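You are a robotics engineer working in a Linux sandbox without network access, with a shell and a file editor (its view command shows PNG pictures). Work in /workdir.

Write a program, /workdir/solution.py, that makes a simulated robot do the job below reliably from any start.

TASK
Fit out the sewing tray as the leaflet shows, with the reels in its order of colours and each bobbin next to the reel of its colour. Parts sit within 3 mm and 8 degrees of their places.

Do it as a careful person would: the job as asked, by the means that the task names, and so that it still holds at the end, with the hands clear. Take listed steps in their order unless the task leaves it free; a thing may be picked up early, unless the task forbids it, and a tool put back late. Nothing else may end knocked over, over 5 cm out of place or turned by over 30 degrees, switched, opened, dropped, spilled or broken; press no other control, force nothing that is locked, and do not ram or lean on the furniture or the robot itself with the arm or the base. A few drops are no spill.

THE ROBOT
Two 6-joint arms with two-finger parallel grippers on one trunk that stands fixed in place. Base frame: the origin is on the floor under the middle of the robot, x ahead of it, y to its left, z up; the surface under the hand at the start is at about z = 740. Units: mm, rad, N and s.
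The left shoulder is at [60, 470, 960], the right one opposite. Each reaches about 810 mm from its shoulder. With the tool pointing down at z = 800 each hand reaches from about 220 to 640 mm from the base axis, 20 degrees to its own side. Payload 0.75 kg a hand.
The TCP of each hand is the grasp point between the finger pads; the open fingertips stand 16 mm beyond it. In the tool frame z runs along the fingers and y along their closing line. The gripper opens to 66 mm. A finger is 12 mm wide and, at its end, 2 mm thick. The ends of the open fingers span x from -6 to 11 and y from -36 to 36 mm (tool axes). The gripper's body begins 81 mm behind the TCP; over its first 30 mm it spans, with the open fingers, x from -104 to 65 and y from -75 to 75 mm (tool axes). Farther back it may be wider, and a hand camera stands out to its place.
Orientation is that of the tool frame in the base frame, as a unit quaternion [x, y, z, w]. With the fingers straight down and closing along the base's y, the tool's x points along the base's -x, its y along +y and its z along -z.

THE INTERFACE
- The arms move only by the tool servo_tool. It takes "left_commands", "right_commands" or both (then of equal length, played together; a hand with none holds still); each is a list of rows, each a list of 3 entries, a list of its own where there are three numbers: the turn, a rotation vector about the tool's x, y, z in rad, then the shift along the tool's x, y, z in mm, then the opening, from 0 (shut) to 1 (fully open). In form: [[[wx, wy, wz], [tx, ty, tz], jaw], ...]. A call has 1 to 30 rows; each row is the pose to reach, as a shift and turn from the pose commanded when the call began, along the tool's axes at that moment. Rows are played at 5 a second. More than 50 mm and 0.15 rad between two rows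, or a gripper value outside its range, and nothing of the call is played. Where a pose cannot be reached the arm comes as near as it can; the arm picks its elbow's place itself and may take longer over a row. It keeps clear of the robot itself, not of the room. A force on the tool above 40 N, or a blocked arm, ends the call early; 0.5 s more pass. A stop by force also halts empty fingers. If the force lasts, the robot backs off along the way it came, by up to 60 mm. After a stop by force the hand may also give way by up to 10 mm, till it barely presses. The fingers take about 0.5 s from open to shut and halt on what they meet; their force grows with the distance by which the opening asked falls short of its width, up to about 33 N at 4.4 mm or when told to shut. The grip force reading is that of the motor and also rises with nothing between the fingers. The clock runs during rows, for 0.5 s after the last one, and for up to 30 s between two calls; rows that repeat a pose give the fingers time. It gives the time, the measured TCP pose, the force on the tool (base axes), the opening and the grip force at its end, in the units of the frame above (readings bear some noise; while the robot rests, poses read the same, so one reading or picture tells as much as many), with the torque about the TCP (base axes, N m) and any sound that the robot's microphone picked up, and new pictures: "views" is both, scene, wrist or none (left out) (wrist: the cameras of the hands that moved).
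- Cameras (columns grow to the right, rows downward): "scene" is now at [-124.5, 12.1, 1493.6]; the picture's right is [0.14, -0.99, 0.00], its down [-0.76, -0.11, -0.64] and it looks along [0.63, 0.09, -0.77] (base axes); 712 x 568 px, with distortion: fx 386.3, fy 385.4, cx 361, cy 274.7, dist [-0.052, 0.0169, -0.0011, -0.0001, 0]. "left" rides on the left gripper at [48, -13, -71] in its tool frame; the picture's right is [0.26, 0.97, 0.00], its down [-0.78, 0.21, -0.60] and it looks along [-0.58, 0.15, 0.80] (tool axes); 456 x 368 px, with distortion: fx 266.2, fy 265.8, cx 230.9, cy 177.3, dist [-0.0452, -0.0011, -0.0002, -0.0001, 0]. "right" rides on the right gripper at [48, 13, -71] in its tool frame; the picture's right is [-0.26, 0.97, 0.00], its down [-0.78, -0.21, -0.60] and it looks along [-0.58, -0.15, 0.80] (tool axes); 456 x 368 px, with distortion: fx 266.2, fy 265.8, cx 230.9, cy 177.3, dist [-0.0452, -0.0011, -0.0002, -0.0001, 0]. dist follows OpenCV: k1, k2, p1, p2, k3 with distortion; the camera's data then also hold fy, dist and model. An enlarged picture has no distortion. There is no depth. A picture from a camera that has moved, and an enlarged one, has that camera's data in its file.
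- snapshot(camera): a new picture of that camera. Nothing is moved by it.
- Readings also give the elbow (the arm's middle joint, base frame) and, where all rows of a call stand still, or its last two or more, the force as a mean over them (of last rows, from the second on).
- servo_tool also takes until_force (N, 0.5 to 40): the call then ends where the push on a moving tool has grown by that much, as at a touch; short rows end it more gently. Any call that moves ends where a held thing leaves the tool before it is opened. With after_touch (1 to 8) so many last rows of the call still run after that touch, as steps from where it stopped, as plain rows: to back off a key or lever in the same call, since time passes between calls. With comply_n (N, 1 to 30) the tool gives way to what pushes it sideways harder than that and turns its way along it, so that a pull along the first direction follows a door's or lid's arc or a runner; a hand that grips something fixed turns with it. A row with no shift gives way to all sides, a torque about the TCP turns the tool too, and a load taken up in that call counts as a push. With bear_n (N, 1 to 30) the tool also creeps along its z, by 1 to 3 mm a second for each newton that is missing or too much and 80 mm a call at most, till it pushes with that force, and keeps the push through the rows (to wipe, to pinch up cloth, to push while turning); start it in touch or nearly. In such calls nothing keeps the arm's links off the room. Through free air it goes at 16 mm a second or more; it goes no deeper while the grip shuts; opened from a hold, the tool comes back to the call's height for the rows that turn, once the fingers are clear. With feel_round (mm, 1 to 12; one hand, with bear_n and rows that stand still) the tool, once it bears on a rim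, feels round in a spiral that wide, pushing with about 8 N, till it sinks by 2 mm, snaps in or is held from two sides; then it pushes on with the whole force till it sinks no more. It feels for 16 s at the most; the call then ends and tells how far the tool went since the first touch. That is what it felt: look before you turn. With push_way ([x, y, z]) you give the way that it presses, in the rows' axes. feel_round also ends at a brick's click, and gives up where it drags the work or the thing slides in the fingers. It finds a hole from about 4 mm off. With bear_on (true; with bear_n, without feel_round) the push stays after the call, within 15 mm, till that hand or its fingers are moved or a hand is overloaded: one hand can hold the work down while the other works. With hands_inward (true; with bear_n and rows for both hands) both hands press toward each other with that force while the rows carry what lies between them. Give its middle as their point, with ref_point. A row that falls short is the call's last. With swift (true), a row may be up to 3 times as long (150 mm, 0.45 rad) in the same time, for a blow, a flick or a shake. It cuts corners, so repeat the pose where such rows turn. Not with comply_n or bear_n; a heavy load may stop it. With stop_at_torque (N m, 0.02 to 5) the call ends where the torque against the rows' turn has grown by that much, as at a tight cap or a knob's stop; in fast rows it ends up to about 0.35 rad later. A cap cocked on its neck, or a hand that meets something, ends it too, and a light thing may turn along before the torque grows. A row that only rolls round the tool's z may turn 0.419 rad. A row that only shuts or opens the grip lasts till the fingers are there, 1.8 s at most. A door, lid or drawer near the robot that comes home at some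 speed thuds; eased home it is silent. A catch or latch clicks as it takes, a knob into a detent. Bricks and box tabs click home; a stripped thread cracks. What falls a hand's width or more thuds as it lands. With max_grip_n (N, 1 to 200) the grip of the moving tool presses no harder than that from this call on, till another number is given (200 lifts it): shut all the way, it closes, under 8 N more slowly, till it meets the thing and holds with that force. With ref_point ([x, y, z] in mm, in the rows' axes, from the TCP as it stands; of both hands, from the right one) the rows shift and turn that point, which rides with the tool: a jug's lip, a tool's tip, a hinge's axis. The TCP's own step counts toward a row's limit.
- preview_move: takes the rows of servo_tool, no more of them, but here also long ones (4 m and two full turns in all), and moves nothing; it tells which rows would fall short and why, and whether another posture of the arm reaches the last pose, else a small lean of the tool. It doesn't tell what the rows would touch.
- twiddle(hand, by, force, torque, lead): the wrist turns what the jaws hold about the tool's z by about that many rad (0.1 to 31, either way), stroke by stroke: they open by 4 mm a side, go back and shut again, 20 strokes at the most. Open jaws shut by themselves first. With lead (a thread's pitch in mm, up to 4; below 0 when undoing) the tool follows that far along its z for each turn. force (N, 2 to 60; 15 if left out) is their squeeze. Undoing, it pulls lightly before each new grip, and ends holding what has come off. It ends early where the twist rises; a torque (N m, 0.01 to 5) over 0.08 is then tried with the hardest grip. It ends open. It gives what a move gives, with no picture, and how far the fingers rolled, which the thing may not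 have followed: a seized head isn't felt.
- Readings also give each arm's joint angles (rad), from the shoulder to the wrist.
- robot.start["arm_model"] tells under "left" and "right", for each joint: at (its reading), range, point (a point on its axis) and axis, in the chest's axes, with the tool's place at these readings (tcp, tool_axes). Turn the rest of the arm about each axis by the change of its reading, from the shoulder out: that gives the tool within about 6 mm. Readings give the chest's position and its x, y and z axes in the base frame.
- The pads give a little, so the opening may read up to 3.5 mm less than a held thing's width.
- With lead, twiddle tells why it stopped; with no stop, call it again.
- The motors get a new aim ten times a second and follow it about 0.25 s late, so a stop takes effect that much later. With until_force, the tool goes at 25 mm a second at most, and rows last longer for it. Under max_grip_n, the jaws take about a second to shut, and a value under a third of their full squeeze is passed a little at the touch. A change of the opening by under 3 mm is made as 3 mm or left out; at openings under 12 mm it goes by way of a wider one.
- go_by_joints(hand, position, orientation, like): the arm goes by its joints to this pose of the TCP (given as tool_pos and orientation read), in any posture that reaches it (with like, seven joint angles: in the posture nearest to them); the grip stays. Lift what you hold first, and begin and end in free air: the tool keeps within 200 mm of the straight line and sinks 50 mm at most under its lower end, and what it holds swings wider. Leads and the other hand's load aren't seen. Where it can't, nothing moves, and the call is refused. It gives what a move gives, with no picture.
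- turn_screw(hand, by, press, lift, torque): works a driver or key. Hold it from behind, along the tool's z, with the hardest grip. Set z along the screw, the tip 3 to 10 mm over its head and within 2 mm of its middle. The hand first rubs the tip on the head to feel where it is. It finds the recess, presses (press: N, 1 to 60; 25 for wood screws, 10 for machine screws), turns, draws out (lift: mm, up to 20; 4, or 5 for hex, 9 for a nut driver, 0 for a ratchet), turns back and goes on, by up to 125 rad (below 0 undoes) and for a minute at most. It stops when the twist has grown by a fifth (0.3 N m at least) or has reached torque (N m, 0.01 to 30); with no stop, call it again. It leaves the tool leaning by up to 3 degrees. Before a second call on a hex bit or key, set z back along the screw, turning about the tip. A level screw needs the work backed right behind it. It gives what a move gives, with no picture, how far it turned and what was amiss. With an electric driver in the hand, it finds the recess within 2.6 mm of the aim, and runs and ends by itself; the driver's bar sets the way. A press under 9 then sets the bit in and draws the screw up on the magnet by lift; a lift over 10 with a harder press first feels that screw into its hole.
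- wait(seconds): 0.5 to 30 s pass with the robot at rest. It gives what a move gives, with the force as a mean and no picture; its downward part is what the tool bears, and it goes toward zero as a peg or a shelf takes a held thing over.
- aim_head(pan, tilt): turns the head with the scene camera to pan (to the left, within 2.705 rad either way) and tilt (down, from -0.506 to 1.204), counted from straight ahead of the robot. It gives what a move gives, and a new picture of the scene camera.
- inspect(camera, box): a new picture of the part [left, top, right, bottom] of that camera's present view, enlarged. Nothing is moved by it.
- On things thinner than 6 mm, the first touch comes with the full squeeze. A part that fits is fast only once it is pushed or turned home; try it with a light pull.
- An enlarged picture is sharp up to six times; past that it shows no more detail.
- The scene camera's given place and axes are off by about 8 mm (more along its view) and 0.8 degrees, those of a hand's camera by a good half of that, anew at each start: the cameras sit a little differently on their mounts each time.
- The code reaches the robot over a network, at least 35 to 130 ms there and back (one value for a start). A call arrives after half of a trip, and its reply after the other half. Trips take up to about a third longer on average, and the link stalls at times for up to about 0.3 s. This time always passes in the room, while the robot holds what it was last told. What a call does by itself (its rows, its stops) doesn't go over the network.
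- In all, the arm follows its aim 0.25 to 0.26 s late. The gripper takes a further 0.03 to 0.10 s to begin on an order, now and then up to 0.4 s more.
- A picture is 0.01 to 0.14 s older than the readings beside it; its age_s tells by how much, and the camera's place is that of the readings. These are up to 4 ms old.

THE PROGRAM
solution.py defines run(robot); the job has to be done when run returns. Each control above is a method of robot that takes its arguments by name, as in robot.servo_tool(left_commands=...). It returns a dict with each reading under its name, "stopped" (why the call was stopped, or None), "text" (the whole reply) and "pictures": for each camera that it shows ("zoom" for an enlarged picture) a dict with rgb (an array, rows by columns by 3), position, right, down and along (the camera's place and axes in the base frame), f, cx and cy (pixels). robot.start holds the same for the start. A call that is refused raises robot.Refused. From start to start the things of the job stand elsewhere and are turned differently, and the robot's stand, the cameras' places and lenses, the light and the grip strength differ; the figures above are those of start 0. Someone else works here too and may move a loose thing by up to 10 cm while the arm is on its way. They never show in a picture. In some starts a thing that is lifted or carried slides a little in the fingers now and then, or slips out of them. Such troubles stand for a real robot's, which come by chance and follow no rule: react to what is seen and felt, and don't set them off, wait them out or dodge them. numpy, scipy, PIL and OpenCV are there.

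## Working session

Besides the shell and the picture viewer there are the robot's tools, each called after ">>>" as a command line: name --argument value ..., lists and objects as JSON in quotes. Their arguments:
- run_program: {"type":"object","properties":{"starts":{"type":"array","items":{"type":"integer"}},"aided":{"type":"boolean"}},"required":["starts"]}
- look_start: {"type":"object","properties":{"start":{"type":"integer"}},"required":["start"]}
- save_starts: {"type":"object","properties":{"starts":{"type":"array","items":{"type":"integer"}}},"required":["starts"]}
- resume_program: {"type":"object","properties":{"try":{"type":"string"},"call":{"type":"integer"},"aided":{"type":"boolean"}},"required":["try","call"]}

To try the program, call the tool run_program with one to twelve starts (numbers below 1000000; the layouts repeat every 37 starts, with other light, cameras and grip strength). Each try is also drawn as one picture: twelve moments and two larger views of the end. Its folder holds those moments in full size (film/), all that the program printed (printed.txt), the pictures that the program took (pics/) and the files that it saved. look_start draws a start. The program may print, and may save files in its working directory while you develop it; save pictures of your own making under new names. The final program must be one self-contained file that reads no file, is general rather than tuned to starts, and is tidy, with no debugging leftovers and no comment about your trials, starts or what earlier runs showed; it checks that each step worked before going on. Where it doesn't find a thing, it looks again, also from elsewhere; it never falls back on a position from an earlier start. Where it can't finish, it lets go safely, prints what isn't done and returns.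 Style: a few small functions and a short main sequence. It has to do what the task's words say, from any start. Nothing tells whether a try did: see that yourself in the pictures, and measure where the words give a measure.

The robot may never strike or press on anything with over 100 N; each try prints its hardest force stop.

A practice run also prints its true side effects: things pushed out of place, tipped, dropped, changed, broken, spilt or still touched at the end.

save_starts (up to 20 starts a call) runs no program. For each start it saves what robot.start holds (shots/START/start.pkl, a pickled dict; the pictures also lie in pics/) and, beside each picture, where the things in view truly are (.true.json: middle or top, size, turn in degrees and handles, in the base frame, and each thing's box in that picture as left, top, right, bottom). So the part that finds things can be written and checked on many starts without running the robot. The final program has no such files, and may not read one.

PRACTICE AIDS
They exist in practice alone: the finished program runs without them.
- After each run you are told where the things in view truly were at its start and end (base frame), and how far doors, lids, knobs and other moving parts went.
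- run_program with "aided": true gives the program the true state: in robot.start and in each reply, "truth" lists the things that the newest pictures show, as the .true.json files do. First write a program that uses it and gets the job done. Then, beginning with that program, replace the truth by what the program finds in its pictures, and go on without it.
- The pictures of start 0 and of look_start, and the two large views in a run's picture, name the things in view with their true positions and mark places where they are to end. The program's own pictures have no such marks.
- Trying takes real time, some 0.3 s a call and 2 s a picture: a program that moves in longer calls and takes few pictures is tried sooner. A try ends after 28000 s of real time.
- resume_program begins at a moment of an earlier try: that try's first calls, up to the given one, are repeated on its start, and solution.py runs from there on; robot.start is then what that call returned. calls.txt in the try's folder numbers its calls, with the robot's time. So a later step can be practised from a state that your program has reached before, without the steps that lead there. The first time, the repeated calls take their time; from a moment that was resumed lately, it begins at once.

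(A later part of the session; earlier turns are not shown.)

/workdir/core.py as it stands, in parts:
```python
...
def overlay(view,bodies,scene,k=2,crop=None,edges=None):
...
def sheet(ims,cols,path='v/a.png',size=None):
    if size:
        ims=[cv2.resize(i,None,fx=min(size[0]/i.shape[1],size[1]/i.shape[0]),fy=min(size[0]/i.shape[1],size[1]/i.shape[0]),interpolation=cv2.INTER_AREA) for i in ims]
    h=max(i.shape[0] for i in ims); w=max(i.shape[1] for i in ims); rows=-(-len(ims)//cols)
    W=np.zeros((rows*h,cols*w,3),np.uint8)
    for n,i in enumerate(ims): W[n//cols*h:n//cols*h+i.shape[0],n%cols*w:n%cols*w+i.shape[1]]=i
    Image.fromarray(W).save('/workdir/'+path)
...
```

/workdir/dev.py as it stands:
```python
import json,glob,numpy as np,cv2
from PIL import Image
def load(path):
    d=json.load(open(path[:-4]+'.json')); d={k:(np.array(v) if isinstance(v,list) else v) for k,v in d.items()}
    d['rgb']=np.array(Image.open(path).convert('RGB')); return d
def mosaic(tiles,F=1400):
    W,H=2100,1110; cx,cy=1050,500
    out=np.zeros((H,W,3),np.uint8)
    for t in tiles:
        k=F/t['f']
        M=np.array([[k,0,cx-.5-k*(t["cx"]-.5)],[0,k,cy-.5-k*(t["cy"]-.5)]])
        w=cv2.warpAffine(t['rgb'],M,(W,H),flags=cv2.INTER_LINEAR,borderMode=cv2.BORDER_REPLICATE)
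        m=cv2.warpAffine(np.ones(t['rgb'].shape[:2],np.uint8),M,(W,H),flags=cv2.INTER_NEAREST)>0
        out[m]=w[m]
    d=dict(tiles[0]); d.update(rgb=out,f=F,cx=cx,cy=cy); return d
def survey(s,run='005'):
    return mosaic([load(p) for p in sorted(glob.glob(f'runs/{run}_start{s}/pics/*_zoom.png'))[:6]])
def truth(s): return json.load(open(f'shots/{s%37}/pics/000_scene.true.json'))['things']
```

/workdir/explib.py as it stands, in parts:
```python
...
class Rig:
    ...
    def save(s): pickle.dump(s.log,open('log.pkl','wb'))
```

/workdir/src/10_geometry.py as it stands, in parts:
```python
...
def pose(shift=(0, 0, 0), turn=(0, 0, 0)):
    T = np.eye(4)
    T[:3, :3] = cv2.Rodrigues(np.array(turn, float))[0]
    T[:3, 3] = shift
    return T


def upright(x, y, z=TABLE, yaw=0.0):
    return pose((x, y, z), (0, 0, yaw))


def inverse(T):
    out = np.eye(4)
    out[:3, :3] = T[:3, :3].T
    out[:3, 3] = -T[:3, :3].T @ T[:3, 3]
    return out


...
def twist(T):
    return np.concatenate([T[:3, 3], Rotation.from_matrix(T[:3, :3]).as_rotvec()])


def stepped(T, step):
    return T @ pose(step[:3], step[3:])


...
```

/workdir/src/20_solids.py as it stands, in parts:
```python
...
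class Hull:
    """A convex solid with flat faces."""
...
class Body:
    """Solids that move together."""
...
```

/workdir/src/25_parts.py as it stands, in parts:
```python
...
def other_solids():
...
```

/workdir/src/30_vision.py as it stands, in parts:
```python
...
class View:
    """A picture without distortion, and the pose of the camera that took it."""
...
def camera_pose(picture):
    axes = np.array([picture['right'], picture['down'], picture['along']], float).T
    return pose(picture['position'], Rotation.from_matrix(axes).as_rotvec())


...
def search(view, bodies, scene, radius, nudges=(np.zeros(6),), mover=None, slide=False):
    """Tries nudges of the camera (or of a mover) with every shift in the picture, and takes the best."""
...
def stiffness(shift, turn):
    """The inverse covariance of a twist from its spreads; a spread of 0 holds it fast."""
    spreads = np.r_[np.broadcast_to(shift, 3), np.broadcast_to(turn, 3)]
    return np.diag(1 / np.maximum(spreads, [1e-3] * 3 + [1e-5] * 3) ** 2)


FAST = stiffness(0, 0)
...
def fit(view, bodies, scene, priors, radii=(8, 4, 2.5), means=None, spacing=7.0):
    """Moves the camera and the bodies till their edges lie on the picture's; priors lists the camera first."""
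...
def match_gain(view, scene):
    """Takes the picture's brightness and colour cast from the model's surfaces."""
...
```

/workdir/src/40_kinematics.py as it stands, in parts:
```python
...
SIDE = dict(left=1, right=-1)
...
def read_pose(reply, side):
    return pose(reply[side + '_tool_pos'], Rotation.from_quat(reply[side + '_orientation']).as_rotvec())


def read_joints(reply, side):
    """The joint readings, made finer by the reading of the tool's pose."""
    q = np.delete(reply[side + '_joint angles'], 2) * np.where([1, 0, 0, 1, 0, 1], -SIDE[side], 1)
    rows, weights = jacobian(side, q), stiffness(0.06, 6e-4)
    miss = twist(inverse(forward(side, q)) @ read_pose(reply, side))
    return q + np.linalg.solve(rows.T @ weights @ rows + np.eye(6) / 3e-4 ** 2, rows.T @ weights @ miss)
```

>>> run_program --starts '[0,3,17,21]' --aided true

```text
start 0: the program ran to its end; ended at 323 s after 146 calls; force stops 0; side effects: none; picture: runs/008_start0/film.png
truly, at the start (base frame, mm): sewing tray middle [480.0, 100.0, 761.0], turned -91.0 degrees; long divider middle [364.0, 67.0, 757.0], turned -84.0 degrees; short divider middle [284.0, 59.0, 757.0], turned -84.0 degrees; short divider middle [324.0, 63.0, 757.0], turned -84.0 degrees; bobbin rail middle [346.0, 525.0, 761.0], turned -167.0 degrees; cotton reel middle [410.0, 390.0, 761.0], turned 17.0 degrees; wound bobbin middle [308.0, 262.0, 746.0], turned 93.0 degrees; cotton reel middle [620.0, 275.0, 761.0], turned -129.0 degrees; wound bobbin middle [587.0, 490.0, 746.0], turned -151.0 degrees; cotton reel middle [538.0, 439.0, 761.0], turned 149.0 degrees; wound bobbin middle [555.0, 307.0, 746.0], turned -76.0 degrees; cotton reel middle [616.0, 222.0, 761.0], turned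 -99.0 degrees; wound bobbin middle [376.0, 294.0, 746.0], turned 25.0 degrees; cotton reel middle [520.0, 359.0, 761.0], turned 148.0 degrees; wound bobbin middle [269.0, 333.0, 746.0], turned 115.0 degrees; pincushion middle [300.0, -249.0, 765.0], turned 45.0 degrees
truly, at the end (base frame, mm): sewing tray middle [480.0, 100.0, 761.0], turned -91.0 degrees; long divider middle [364.0, 67.0, 757.0], turned -84.0 degrees; short divider middle [284.0, 59.0, 757.0], turned -84.0 degrees; short divider middle [324.0, 63.0, 757.0], turned -84.0 degrees; bobbin rail middle [346.0, 525.0, 761.0], turned -167.0 degrees; cotton reel middle [410.0, 390.0, 761.0], turned 17.0 degrees; wound bobbin middle [308.0, 262.0, 746.0], turned 93.0 degrees; cotton reel middle [620.0, 275.0, 761.0], turned -129.0 degrees; wound bobbin middle [587.0, 490.0, 746.0], turned -151.0 degrees; cotton reel middle [538.0, 439.0, 761.0], turned 149.0 degrees; wound bobbin middle [555.0, 307.0, 746.0], turned -76.0 degrees; cotton reel middle [616.0, 222.0, 761.0], turned -99.0 degrees; wound bobbin middle [376.0, 294.0, 746.0], turned 25.0 degrees; cotton reel middle [520.0, 359.0, 761.0], turned 148.0 degrees; wound bobbin middle [269.0, 333.0, 746.0], turned 115.0 degrees; pincushion middle [300.0, -249.0, 765.0], turned 45.0 degrees

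start 3: the program ran to its end; ended at 289 s after 113 calls; force stops 0; side effects: none; picture: runs/008_start3/film.png
truly, at the start (base frame, mm): sewing tray middle [600.0, -62.0, 761.0], turned -86.0 degrees; long divider middle [444.0, 15.0, 757.0], turned -80.0 degrees; short divider middle [365.0, 1.0, 757.0], turned -80.0 degrees; short divider middle [405.0, 8.0, 757.0], turned -80.0 degrees; bobbin rail middle [347.0, 175.0, 761.0], turned -115.0 degrees; cotton reel middle [554.0, 294.0, 761.0], turned 84.0 degrees; wound bobbin middle [446.0, 214.0, 746.0], turned 39.0 degrees; cotton reel middle [622.0, 146.0, 761.0], turned -146.0 degrees; wound bobbin middle [436.0, 384.0, 746.0], turned -153.0 degrees; cotton reel middle [730.0, 255.0, 761.0], turned -151.0 degrees; wound bobbin middle [579.0, 203.0, 746.0], turned -75.0 degrees; cotton reel middle [657.0, 215.0, 761.0], turned 77.0 degrees; wound bobbin middle [551.0, 140.0, 746.0], turned 112.0 degrees; cotton reel middle [601.0, 284.0, 761.0], turned -93.0 degrees; wound bobbin middle [349.0, 297.0, 746.0], turned 136.0 degrees; pincushion middle [500.0, -303.0, 765.0], turned -56.0 degrees
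truly, at the end (base frame, mm): sewing tray middle [600.0, -62.0, 761.0], turned -86.0 degrees; long divider middle [444.0, 15.0, 757.0], turned -80.0 degrees; short divider middle [365.0, 1.0, 757.0], turned -80.0 degrees; short divider middle [405.0, 8.0, 757.0], turned -80.0 degrees; bobbin rail middle [347.0, 175.0, 761.0], turned -115.0 degrees; cotton reel middle [554.0, 294.0, 761.0], turned 84.0 degrees; wound bobbin middle [446.0, 214.0, 746.0], turned 39.0 degrees; cotton reel middle [622.0, 146.0, 761.0], turned -146.0 degrees; wound bobbin middle [436.0, 384.0, 746.0], turned -153.0 degrees; cotton reel middle [730.0, 255.0, 761.0], turned -151.0 degrees; wound bobbin middle [579.0, 203.0, 746.0], turned -75.0 degrees; cotton reel middle [657.0, 215.0, 761.0], turned 77.0 degrees; wound bobbin middle [551.0, 140.0, 746.0], turned 112.0 degrees; cotton reel middle [601.0, 284.0, 761.0], turned -93.0 degrees; wound bobbin middle [349.0, 297.0, 746.0], turned 136.0 degrees; pincushion middle [500.0, -303.0, 765.0], turned -56.0 degrees

start 17: the program crashed; ended at 386 s after 159 calls; force stops 0; side effects: none; picture: runs/008_start17/film.png
truly, at the start (base frame, mm): sewing tray middle [560.0, 87.0, 761.0], turned -100.0 degrees; long divider middle [400.0, 96.0, 757.0], turned -104.0 degrees; short divider middle [322.0, 116.0, 757.0], turned -104.0 degrees; short divider middle [361.0, 106.0, 757.0], turned -104.0 degrees; bobbin rail middle [379.0, 480.0, 761.0], turned -73.0 degrees; cotton reel middle [620.0, 474.0, 761.0], turned 101.0 degrees; wound bobbin middle [394.0, 324.0, 746.0], turned -1.0 degrees; cotton reel middle [693.0, 197.0, 761.0], turned 146.0 degrees; wound bobbin middle [528.0, 514.0, 746.0], turned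 -136.0 degrees; cotton reel middle [581.0, 564.0, 761.0], turned -119.0 degrees; wound bobbin middle [649.0, 325.0, 746.0], turned 12.0 degrees; cotton reel middle [551.0, 345.0, 761.0], turned 150.0 degrees; wound bobbin middle [414.0, 281.0, 746.0], turned 56.0 degrees; cotton reel middle [607.0, 381.0, 761.0], turned -175.0 degrees; wound bobbin middle [516.0, 432.0, 746.0], turned -98.0 degrees; pincushion middle [363.0, -149.0, 765.0], turned -23.0 degrees
truly, at the end (base frame, mm): sewing tray middle [560.0, 87.0, 761.0], turned -100.0 degrees; long divider middle [400.0, 96.0, 757.0], turned -104.0 degrees; short divider middle [322.0, 116.0, 757.0], turned -104.0 degrees; short divider middle [361.0, 106.0, 757.0], turned -104.0 degrees; bobbin rail middle [379.0, 480.0, 761.0], turned -73.0 degrees; cotton reel middle [620.0, 474.0, 761.0], turned 101.0 degrees; wound bobbin middle [394.0, 324.0, 746.0], turned -1.0 degrees; cotton reel middle [693.0, 197.0, 761.0], turned 146.0 degrees; wound bobbin middle [528.0, 514.0, 746.0], turned -136.0 degrees; cotton reel middle [581.0, 564.0, 761.0], turned -119.0 degrees; wound bobbin middle [649.0, 325.0, 746.0], turned 12.0 degrees; cotton reel middle [551.0, 345.0, 761.0], turned 150.0 degrees; wound bobbin middle [414.0, 281.0, 746.0], turned 56.0 degrees; cotton reel middle [607.0, 381.0, 761.0], turned -175.0 degrees; wound bobbin middle [516.0, 432.0, 746.0], turned -98.0 degrees; pincushion middle [363.0, -149.0, 765.0], turned -23.0 degrees
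  r = _umath_linalg.det(a, signature=signature)
Traceback (most recent call last):
  File "solution.py", line 751, in run
    g.go(joints_for(h,raised(T,90)),'up')
    ~~~~^^^^^^^^^^^^^^^^^^^^^^^^^^^^^^^^^
  File "solution.py", line 720, in go
    tw=np.array([twist(inverse(a)@b) for a,b in zip(P,P[1:])])
                 ~~~~~^^^^^^^^^^^^^^
  File "solution.py", line 50, in twist
    return np.concatenate([T[:3, 3], Rotation.from_matrix(T[:3, :3]).as_rotvec()])
                                     ~~~~~~~~~~~~~~~~~~~~^^^^^^^^^^^
  File "scipy/spatial/transform/_rotation.pyx", line 1159, in scipy.spatial.transform._rotation.Rotation.from_matrix
numpy.linalg.LinAlgError: SVD did not converge

start 21: the program crashed; ended at 132 s after 70 calls; force stops 0; side effects: none; picture: runs/008_start21/film.png
truly, at the start (base frame, mm): sewing tray middle [599.0, -44.0, 761.0], turned -76.0 degrees; long divider middle [425.0, -61.0, 757.0], turned -79.0 degrees; short divider middle [346.0, -76.0, 757.0], turned -79.0 degrees; short divider middle [386.0, -68.0, 757.0], turned -79.0 degrees; bobbin rail middle [328.0, 279.0, 761.0], turned -95.0 degrees; cotton reel middle [477.0, 328.0, 761.0], turned 103.0 degrees; wound bobbin middle [432.0, 125.0, 746.0], turned -180.0 degrees; cotton reel middle [497.0, 175.0, 761.0], turned -151.0 degrees; wound bobbin middle [562.0, 341.0, 746.0], turned -62.0 degrees; cotton reel middle [723.0, 303.0, 761.0], turned -29.0 degrees; wound bobbin middle [521.0, 226.0, 746.0], turned -10.0 degrees; cotton reel middle [600.0, 193.0, 761.0], turned 62.0 degrees; wound bobbin middle [557.0, 148.0, 746.0], turned 86.0 degrees; cotton reel middle [631.0, 254.0, 761.0], turned 110.0 degrees; wound bobbin middle [435.0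, 166.0, 746.0], turned -79.0 degrees; pincushion middle [677.0, -308.0, 765.0], turned 103.0 degrees
truly, at the end (base frame, mm): sewing tray middle [599.0, -44.0, 761.0], turned -76.0 degrees; long divider middle [425.0, -61.0, 757.0], turned -79.0 degrees; short divider middle [346.0, -76.0, 757.0], turned -79.0 degrees; short divider middle [386.0, -68.0, 757.0], turned -79.0 degrees; bobbin rail middle [328.0, 279.0, 761.0], turned -95.0 degrees; cotton reel middle [477.0, 328.0, 761.0], turned 103.0 degrees; wound bobbin middle [432.0, 125.0, 746.0], turned -180.0 degrees; cotton reel middle [497.0, 175.0, 761.0], turned -151.0 degrees; cotton reel middle [723.0, 303.0, 761.0], turned -29.0 degrees; wound bobbin middle [521.0, 226.0, 746.0], turned -10.0 degrees; cotton reel middle [600.0, 193.0, 761.0], turned 62.0 degrees; wound bobbin middle [557.0, 148.0, 746.0], turned 86.0 degrees; cotton reel middle [631.0, 254.0, 761.0], turned 110.0 degrees; wound bobbin middle [435.0, 166.0, 746.0], turned -79.0 degrees; pincushion middle [677.0, -308.0, 765.0], turned 103.0 degrees; button canister middle [533.0, -311.0, 764.0], turned 0.0 degrees
  r = _umath_linalg.det(a, signature=signature)
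Traceback (most recent call last):
  File "solution.py", line 751, in run
    g.go(joints_for(h,raised(T,90)),'up')
    ~~~~^^^^^^^^^^^^^^^^^^^^^^^^^^^^^^^^^
  File "solution.py", line 720, in go
    tw=np.array([twist(inverse(a)@b) for a,b in zip(P,P[1:])])
                 ~~~~~^^^^^^^^^^^^^^
  File "solution.py", line 50, in twist
    return np.concatenate([T[:3, 3], Rotation.from_matrix(T[:3, :3]).as_rotvec()])
                                     ~~~~~~~~~~~~~~~~~~~~^^^^^^^^^^^
  File "scipy/spatial/transform/_rotation.pyx", line 1159, in scipy.spatial.transform._rotation.Rotation.from_matrix
numpy.linalg.LinAlgError: SVD did not converge
```

```bash
cd /workdir && ls runs/008_start*/ | head -40 && cat > t11.py <<'EOF'
from core import *
for s in (0,3):
    D=pickle.load(open(f'runs/008_start{s}/log.pkl','rb')); L=D['log']
    for h in SIDE:
        E=[e for e in L if e['side']==h]
        print(s,h)
        prev=None
        for e in E:
            q=read_joints(e['r'],h)
            if e['tag'] in('view','base','joints') and prev is not None and (e['tag']!='view' or 'pictures' in e['r'] and e['r']['pictures']):
                print(f"{e['tag']:6s}",q.round(2),''.join('+' if x>0 else '-' for x in e['us'][-1]-prev),((q-e['us'][-1])*1000).round(0))
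            prev=e['us'][-1]
        if s==3: break
EOF
python3 t11.py
```

```text
runs/008_start0/:
calls.txt
film
film.png
log.pkl
pics
printed.txt
solution.py

runs/008_start17/:
calls.txt
film
film.png
pics
printed.txt
solution.py

runs/008_start21/:
calls.txt
film
film.png
pics
printed.txt
solution.py

runs/008_start3/:
calls.txt
film
film.png
log.pkl
pics
printed.txt
solution.py
0 left
view   [-0.89  0.74  1.04 -0.05  1.23  2.1 ] -+---+ [ 2.  6. -8. 12. 13. -4.]
view   [-0.67  0.09  2.2  -0.41  0.46 -0.82] +-+--- [-2. 20. -7.  9.  1.  2.]
view   [-1.03  0.58  1.4   0.1   1.   -2.46] -+-++- [ 0. -6. 10.  8. -1. -5.]
view   [-1.03  0.99  0.5  -0.01  1.57 -2.54] ++--+- [-2. -6. 15. 12. -9.  5.]
view   [-0.7   0.75  1.01  0.01  1.35 -2.88] +-++-- [ 1. 31.  6.  3. -6.  4.]
view   [-0.78  0.74  1.14 -0.34  0.79 -2.15] --+--+ [ 6. 38. -7.  8.  9. -4.]
view   [-1.09  0.46  1.51 -0.01  1.09 -2.03] --++++ [  2.  38. -15.   8.   3.  -7.]
view   [-1.07  0.26  1.95  0.08  0.75 -1.06] +-++-+ [ -3.  27. -10.  14.   9. -18.]
view   [-0.83  0.8   0.97  0.13  1.    2.46] ++-+++ [ 0.  3. -7.  4. 12. -1.]
view   [-0.78  0.22  1.91  0.33  0.62  2.84] +-++-+ [ -4.  25.  -4.  10.   3. -13.]
view   [-0.78  0.21  1.96  0.32  0.66  2.78] --+-+- [-2. 24. -5. 10. -0. -7.]
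view   [-0.67  0.23  1.91 -0.01  0.88  0.26] ++--+- [-1. -8.  6.  7. -1.  4.]
view   [-0.85  0.51  1.47  0.21  0.85  2.26] -+-+-+ [  0.  -4.   8.  12.   3. -11.]
view   [-0.66  1.02  0.54  0.01  1.49 -2.88] ++--+- [ -2.  11. -21.   7.  18.   0.]
view   [-0.55  0.49  1.55 -0.1   0.83 -2.51] +-+--+ [-1. 31. -4.  5.  4. -8.]
view   [-0.68  0.38  1.71  0.17  0.79  2.31] --++-+ [ 2. 29. -7.  6.  5. -9.]
base   [-0.71  0.37  1.84  0.01  0.48  2.69] -++--- [  1.  -4. -12.  14.  10.  -9.]
joints [-0.71  0.37  1.84  0.01  0.5   2.7 ] ---++- [ 1. 15. -0.  7. -0. -2.]
0 right
view   [ 1.24  0.34  1.8  -0.1   0.58  1.74] ------ [  3.  -9.   6. -15.   2.  17.]
view   [0.98 0.54 1.38 0.   1.21 0.17] -+-++- [  3. -16.  10.  -3.  -6.   7.]
view   [ 0.9   0.63  1.29 -0.05  1.05 -2.52] -+---- [  4. -15.   7.   2.  -2.   0.]
view   [ 1.08  0.99  0.61 -0.26  1.11  2.08] ++--++ [-4. -8.  3.  3.  1. -7.]
view   [ 0.79  0.36  1.84 -0.12  0.38 -1.95] --++-- [ 4. 22. -6.  6.  7.  0.]
view   [ 0.76  0.49  1.65  0.43  0.52 -2.34] -+-++- [  3. -16.   9.   7.   2.  -4.]
view   [ 1.18  0.9   0.84 -0.29  0.94 -2.9 ] ++--+- [-2. -6. -5.  3. 10. -1.]
view   [1.   0.71 1.06 0.12 1.02 2.49] --++++ [ 2. 32. -7. -1.  4. -5.]
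view   [ 1.03  0.81  0.99 -0.02  0.96  2.86] ++---+ [ -2. -12.   7.   1.   7.  -6.]
view   [1.1  0.7  1.19 0.09 0.69 2.65] +-++-- [-3. 29. -3. -1.  9.  1.]
view   [ 0.99  0.5   1.56  0.01  1.08 -0.33] --+-+- [  5.  30. -13.   1.   2.   7.]
view   [0.94 0.62 1.32 0.38 0.84 2.63] -+-+-+ [ 0. -9. -4. -1. 12. -6.]
view   [ 0.91  0.69  1.04 -0.06  0.98 -2.65] -+--+- [  1. -12.   7.   2.  -0.   3.]
view   [ 0.79  0.94  0.68  0.03  1.25 -2.91] -+-++- [-1. -6.  2.  5. -4. -4.]
view   [1.18 0.78 1.01 0.06 1.17 1.27] +-++-+ [-2. 33. -4. -3.  3. -6.]
view   [0.85 0.65 1.2  0.23 0.98 2.19] --++-+ [ 1. 32. -5.  6.  3. -8.]
base   [0.95 0.83 1.   0.01 0.85 2.7 ] -++--- [-1. -9. -8.  5.  2. -2.]
joints [0.95 0.83 1.   0.   0.87 2.7 ] ---++- [-1.  8.  5.  0.  0. -2.]
3 left
view   [-0.99  0.88  0.93  0.29  0.83  1.34] -+-+-+ [ -1.   5. -26.  -2.  25.   1.]
view   [-0.75  0.84  1.01 -0.26  0.93 -2.21] ------ [-3. 31.  4. -1. -0.  4.]
view   [-0.52  0.67  1.27 -0.2   0.79  2.61] +-++-+ [-1. 29.  0. -7.  1.  3.]
view   [-0.7   0.48  1.62 -0.55  0.61 -1.86] --+--- [ 2. 25. -2. -7.  1.  9.]
view   [-0.88  0.95  0.57  0.13  1.26  2.45] -+-+++ [ -0. -11.  10.  -0.   0.  -8.]
view   [-0.84  0.97  0.71 -0.    1.43 -0.56] +-+-+- [ -3.  25. -14.   0.   9.   6.]
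view   [-0.84  0.67  1.2  -0.1   0.76 -2.61] ------ [ 2. 31. -1.  1. -0.  4.]
view   [-0.7   1.07  0.47 -0.23  1.15 -2.32] ++--++ [  0.  11. -40.   0.  25.  -8.]
view   [-0.74  0.77  1.1   0.03  1.13 -0.08] --++-+ [  3.  42. -21.  -7.   7.  -3.]
view   [-0.94  0.67  1.38  0.2   0.8  -0.32] --++-- [  5.  39. -20. -11.  10.   7.]
view   [-0.63  0.66  1.27  0.13  0.74  2.53] ++---+ [-4.  6.  8. -3.  2. -4.]
view   [-0.76  0.64  1.22 -0.39  0.84 -1.95] ----+- [ 1. 34. -2.  1.  5. -4.]
view   [-0.81  0.73  1.09  0.07  0.89 -2.84] -+-++- [  3. -15.  18.  -3. -11.   4.]
view   [-1.05  0.99  0.58  0.05  1.32 -1.8 ] -+--++ [  2.  13. -42.   3.  28.  -1.]
view   [-0.74  0.87  0.88 -0.06  1.34  0.68] ---+-- [ -3.  38. -11.  -4.   5.   1.]
view   [-0.79  0.89  0.82  0.19  1.07  2.3 ] -+-+-+ [ 3. -7.  0. -5.  6. -1.]
```

```bash
cd /workdir && cat > t12.py <<'EOF'
from core import *
import matplotlib; matplotlib.use('Agg')
EOF
python3 t12.py 2>&1 | tail -1; cat > t12.py <<'EOF'
from core import *
for s,h in ((0,'left'),(0,'right'),(3,'right')):
    D=pickle.load(open(f'runs/008_start{s}/log.pkl','rb')); L=D['log']
    E=[e for e in L if e['side']==h and e['tag'] in('step','joints')]
    if not E: continue
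    Q=np.array([read_joints(e['r'],h) for e in E]); U=np.array([e['us'][-1] for e in E]); t=np.array([e['r']['clock'] for e in E])
    print(s,h,Q[0])
    if (s,h)!=(0,'left'): continue
    for i in range(1,len(E)):
        print(f'{len(E[i]["us"])} {t[i]-t[i-1]:.1f} | '+' | '.join(f'{(U[i,j]-Q[i-1,j])*1e3:6.1f}{(Q[i,j]-Q[i-1,j])*1e3:6.1f}' for j in range(6)))
EOF
python3 t12.py
```

```text
ModuleNotFoundError: No module named 'matplotlib'
0 left [-0.71  0.37  1.84  0.01  0.5   2.7 ]
3 1.2 |    0.3   0.3 |  -28.2   0.2 |   -4.7   0.1 |  -18.0 -17.0 |   -5.9  -3.9 |   -5.0   2.1
8 2.2 |    2.8   2.5 |  -33.5  -0.8 |   -7.5  -0.0 |    1.9  -2.0 |  -12.3 -12.4 |   -3.1   5.0
3 1.2 |    1.3   0.6 |   15.9  16.6 |    6.1  10.7 |   -5.8  -5.0 |    4.3   0.4 |   -1.4  -0.1
8 2.2 |   -0.8   2.6 |  -36.8  -1.7 |  -15.7  -2.9 |    5.4   3.1 |   -0.9   0.0 |    4.8  11.4
1 0.8 |   -1.7  -0.2 |  -29.6  -0.5 |    7.6   6.3 |    5.8   5.2 |   -7.6  -5.3 |   -5.1  -2.0
1 0.8 |    1.9   2.0 |  -13.1  -0.3 |   -3.5   1.6 |  -11.7  -8.4 |   -6.2  -4.0 |   -3.3   2.8
1 1.0 |   -1.4   0.6 |    9.5  11.1 |  -10.8  -0.2 |    8.3  12.3 |    3.3  -1.2 |   -3.7  -9.8
8 2.2 |    1.9   1.2 |   -3.4   4.1 |  -19.6  -7.6 |   -7.2  -9.4 |   -4.6  -0.5 |   -7.4  -2.4
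3 1.2 |   -1.9   0.2 |   -9.5   0.1 |   -2.3  -0.2 |    7.2  -1.6 |    1.5  -0.1 |   -6.5   2.3
1 0.8 |   -8.0  -4.7 |  -10.3   1.0 |   -1.6   0.0 |    5.4   9.1 |    9.2   2.1 |    1.8  -3.1
8 2.2 |   -1.7  -0.2 |  -20.7  -0.7 |  -14.2  -2.3 |  -13.3 -14.1 |   -4.6  -0.2 |   -6.7  -1.9
8 2.2 |   -5.5  -3.8 |   -2.4   3.4 |   12.7   9.4 |   -2.9   2.1 |    8.4   9.3 |    6.0   2.1
1 0.8 |   -0.1  -0.0 |  -11.4  -0.2 |  -10.8   0.9 |    7.1   1.5 |    4.7   2.4 |    3.6   9.7
8 2.2 |   -4.1  -4.2 |  -16.8  -0.5 |  -11.9  -1.2 |   -0.7   3.4 |   -4.4  -2.5 |   -7.8 -10.1
1 0.8 |    1.7  -0.2 |  -26.4  -0.3 |   -8.8   0.0 |    5.5   0.2 |    3.9   3.1 |    3.7   6.3
1 0.8 |   -2.7   0.3 |    4.9   7.8 |   -8.5  -1.1 |   -4.2  -2.1 |   -5.5   0.4 |   -7.2  -6.1
1 0.9 |    4.2   3.1 |  -32.4   1.1 |  -16.6  -9.6 |  -10.4  -7.1 |   -5.4   1.7 |   -7.7  -7.1
1 0.8 |   -0.3   0.3 |  -22.6  -0.7 |  -13.8  -1.7 |   -2.8   0.1 |   -7.5  -2.0 |   -3.2  -4.0
1 0.8 |   -0.6  -0.2 |  -32.8   0.4 |  -12.2  -4.8 |    4.2   6.0 |   -4.9   2.4 |   -3.1  -1.8
1 0.8 |   -0.5   0.3 |  -26.0   0.2 |    3.9  -0.9 |   -5.1   4.6 |   -9.8  -3.5 |    8.3  -1.4
1 0.8 |    4.5   4.0 |  -50.8  -8.0 |   -8.0   0.6 |  -12.3 -14.2 |    1.5   3.1 |    1.7   7.0
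8 2.2 |   -6.1  -2.3 |   -9.7  -0.5 |    4.3   0.6 |   -5.3  -4.7 |    1.2   5.6 |    4.4   7.1
3 1.3 |   -1.9  -0.2 |  -40.6  -0.2 |  -14.3  -3.7 |    0.7   3.3 |    0.1   1.5 |   -6.4  -1.7
1 0.8 |   -1.8  -0.1 |  -33.8  -0.3 |   10.6   8.2 |    8.9   6.8 |   -4.0  -5.4 |   -8.2  -5.1
8 2.2 |   -3.9  -2.9 |  -32.9  -0.9 |    6.3   5.2 |   -4.9   3.6 |   -5.5  -4.2 |    2.3  -7.2
1 0.8 |    0.8   0.3 |  -33.5  -0.2 |  -10.7  -3.7 |   -7.9  -3.5 |   -3.4   2.5 |   -4.9  -6.6
1 0.8 |    0.7   0.4 |  -11.7  -0.3 |   -8.1   0.1 |  -12.5 -14.2 |   -6.7  -3.3 |    4.9  11.6
1 0.9 |    3.5   0.4 |  -25.5   0.2 |   -5.5  -0.4 |    1.3   9.2 |   -3.9  -0.1 |   -4.0 -10.7
8 2.2 |    5.7   3.9 |    6.0   5.5 |   -2.3   3.0 |   -1.0  -0.1 |   -6.0  -6.6 |    0.9   2.0
1 0.9 |   -5.9  -5.6 |  -17.6   0.3 |   -7.1  -0.3 |   -6.0   1.8 |   -7.1  -7.2 |   -0.7  -7.4
3 1.2 |    5.1   4.7 |  -11.6  -0.8 |   -1.0   1.6 |    0.5  -8.6 |   -1.9  -4.0 |    9.2  21.2
1 0.8 |    3.7   1.3 |  -30.4  -0.1 |   -0.6   1.9 |    8.1   9.9 |   -1.4  -6.8 |    4.7   5.2
1 0.8 |    2.1   0.3 |    5.1   6.9 |  -16.4   0.2 |   -2.5  -5.1 |    7.9  -0.1 |   -3.6  -3.2
1 0.8 |   -3.0   1.3 |  -39.7   0.8 |   11.6   8.6 |   -1.9  -2.0 |    3.7   2.2 |   -1.6   2.1
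1 0.8 |   -7.2  -2.8 |  -46.8  -3.8 |    5.6   1.4 |    2.8   0.0 |    4.8   1.7 |   -3.9  -4.2
3 1.2 |    4.3   1.5 |  -49.8  -5.2 |   -8.3  -0.4 |   -9.4  -3.3 |    7.8   6.7 |    1.2  -3.2
0 right [0.95 0.83 1.   0.   0.87 2.7 ]
3 right [0.63 0.7  1.24 0.   0.75 2.7 ]
```

```bash
cd /workdir && cat > t13.py <<'EOF'
from core import *
S=other_solids()
def mount(side):
    ds=[pickle.load(open(f'/workdir/shots/{s}/start.pkl','rb')) for s in range(12)]
    Ms=[inverse(read_pose(d,side))@camera_pose(d['pictures'][side]) for d in ds]
    return stepped(Ms[0],np.mean([twist(inverse(Ms[0])@m) for m in Ms],0))
M={h:mount(h) for h in SIDE}; print({h:twist(m).round(4).tolist() for h,m in M.items()})
def fingers(w):
    return [Hull([(x,k*(w/2+y),z) for z,xs,ys in sec for x in xs for y in ys],'finger') for k in(-1,1) for sec in (((16.7,(-2.1,7.8),(0,1.7)),(-30,(-18.5,17.3),(4.4,21.8))),((-30,(-18.5,17.3),(4.4,21.8)),(-45,(-22,25),(4,24)),(-81,(-25,25),(4,28))))]
out={}; ims=[]
for s in (0,3):
    D=pickle.load(open(f'runs/008_start{s}/log.pkl','rb')); T=D['truth']
    def tp(t,z): return upright(*t['centre'][:2],740+z,np.radians(t['yaw']))
    tray=Body('tray',S['tray'],tp(T[0],0)); others=[Body('l',S['long divider'],tp(T[1],5))]
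    for h in SIDE:
        err=np.eye(4); res=[]
        for e in D['log']:
            if e['side']!=h or h not in e['r'].get('pictures',{}): continue
            R=read_pose(e['r'],h); v=View(e['r']['pictures'][h],err@R@M[h]); f=Body('f',fingers(66),v.pose@inverse(M[h])); sc=[tray,f]+others
            best=None
            for tries in range(2):
                v.pose=(err if tries==0 else np.eye(4))@R@M[h]; f.pose=v.pose@inverse(M[h]); match_gain(v,sc); m=v.pose.copy()
                if e['tag']!='step': search(v,[tray],sc,45,[np.r_[0,0,z,0,0,a] for z in(-8,0,8) for a in(-.07,-.035,0,.035,.07)])
                for rad in ((12,8),(5,3),(2.5,2)):
                    f.pose=v.pose@inverse(M[h]); r=fit(v,[tray],sc,[stiffness(10,0.06),FAST],rad,means=[m,tray.pose.copy()])
                if best is None or r.support[0]>best[0].support[0]: best=(r,v.pose.copy())
                if r.support[0]>0.75: break
            r,v.pose=best
            if r.support[0]>0.6: err=v.pose@inverse(R@M[h])
            res.append(dict(tag=e['tag'],q=read_joints(e['r'],h),u=e['us'][-1],read=R,cam=v.pose.copy(),info=r.camera,sup=r.support[0],n=r.count[0]))
            if len(ims)<4 and e['tag']!='step' and len(res)%8==1: ims.append(overlay(v,[tray],sc,2))
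        out[s,h]=res; print(s,h,np.round([x['sup'] for x in res],2))
pickle.dump((M,out),open('v/e1.pkl','wb')); sheet(ims,2,size=(700,560))
EOF
time python3 t13.py
```

```text
{'left': [47.9295, -12.7483, -70.4397, -0.5441, -0.4182, 1.2642], 'right': [48.1892, 12.7615, -70.5415, -0.4482, -0.5829, 1.7595]}
0 left [0.41 0.87 0.82 0.64 0.6  0.47 0.74 0.7  0.66 0.71 0.84 0.86 0.54 0.69 0.61 0.61 0.53 0.52 0.44 0.45 0.39 0.47 0.53 0.47 0.5  0.5  0.53 0.43 0.51 0.47 0.43 0.45 0.47 0.51 0.52]
0 right [0.73 0.74 0.37 0.79 0.59 0.52 0.8  0.73 0.68 0.8  0.68 0.66 0.53 0.47 0.8  0.67 0.49 0.49 0.5  0.49 0.48 0.51 0.47 0.44 0.45 0.43 0.44 0.44 0.42 0.47 0.46 0.47 0.48 0.5  0.48]
3 left [0.85 0.82 0.64 0.82 0.8  0.78 0.88 0.75 0.75 0.7  0.68 0.85 0.79 0.77 0.73 0.73]
3 right [0.66 0.68 0.8  0.84 0.85 0.68 0.51 0.76 0.6  0.35 0.7  0.59 0.61 0.65 0.69 0.71 0.64 0.62 0.61 0.64 0.68 0.76 0.78 0.61 0.64 0.63 0.65 0.62 0.58 0.53 0.48 0.53 0.74 0.74 0.57]
real	1m19.971s
user	1m16.338s
sys	0m5.065s
```

View /workdir/v/a.png

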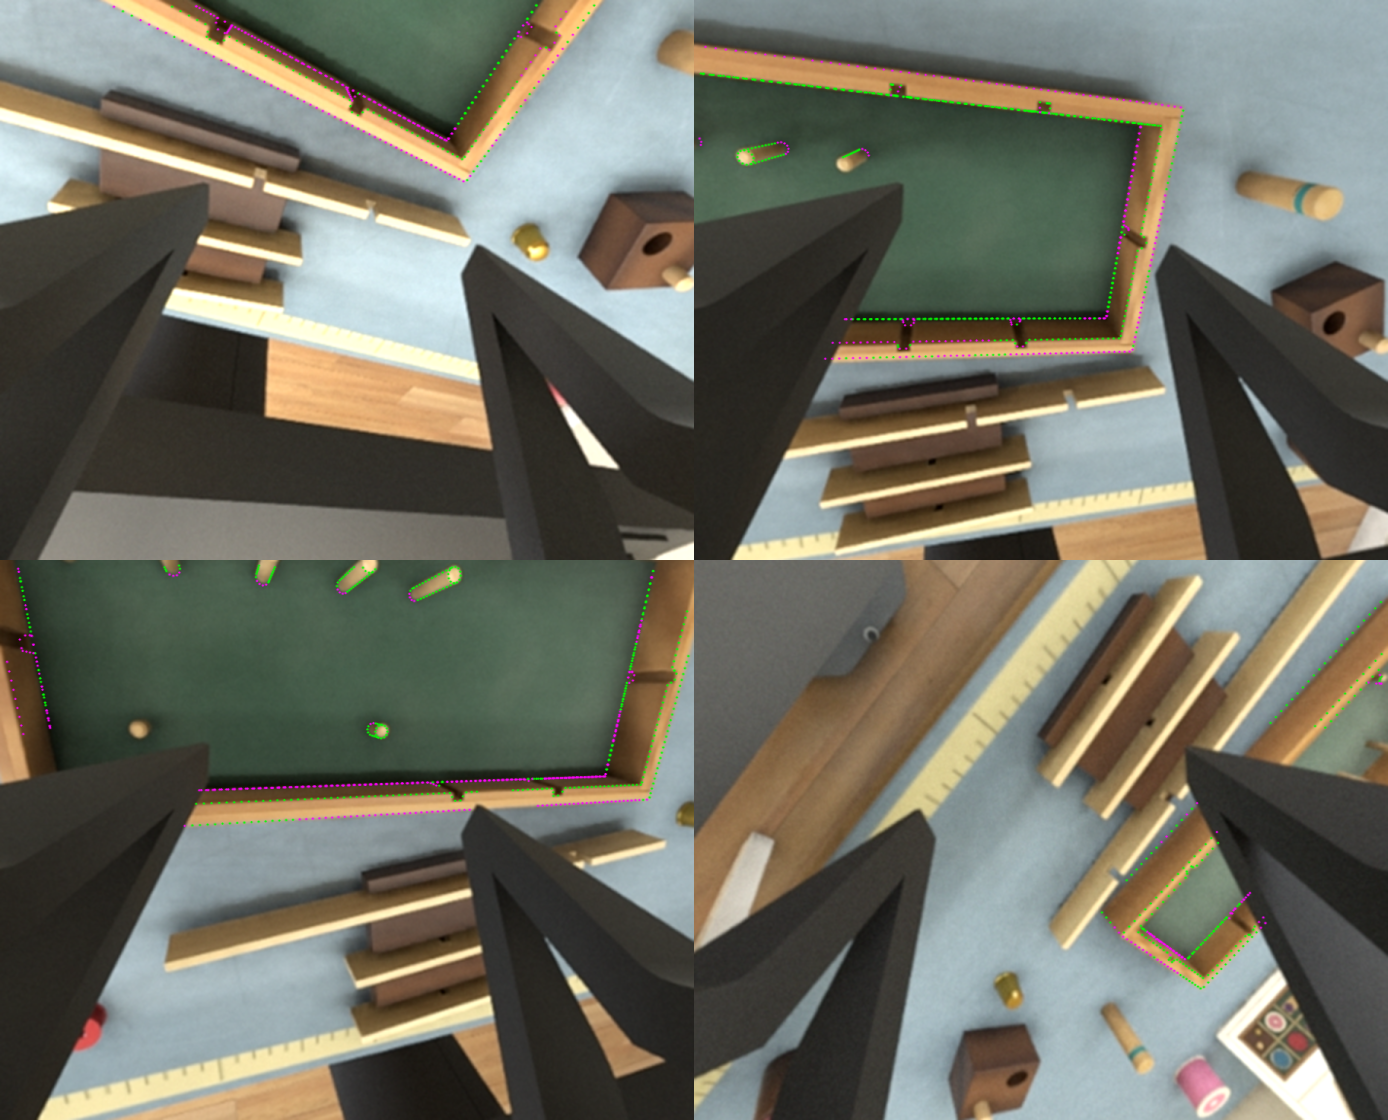

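```bash
cd /workdir && cat > t14.py <<'EOF'
from core import *
S=other_solids(); M,out=pickle.load(open('v/e1.pkl','rb'))
s,h=0,'left'
D=pickle.load(open(f'runs/008_start{s}/log.pkl','rb')); T=D['truth']
E=[e for e in D['log'] if e['side']==h and h in e['r'].get('pictures',{})]
tray=Body('tray',S['tray'],upright(*T[0]['centre'][:2],740,np.radians(T[0]['yaw'])))
i=16; v=View(E[i]['r']['pictures'][h],out[s,h][i]['cam']); match_gain(v,[tray]); print(v.gain,E[i]['r']['pictures'][h]['dist'])
im=overlay(v,[tray],[tray],4); Image.fromarray(im[:1000]).save('v/a.png')
EOF
python3 t14.py
```

```text
[0.96 0.92 0.83] [-0.05 -0.   -0.   -0.    0.  ]
```

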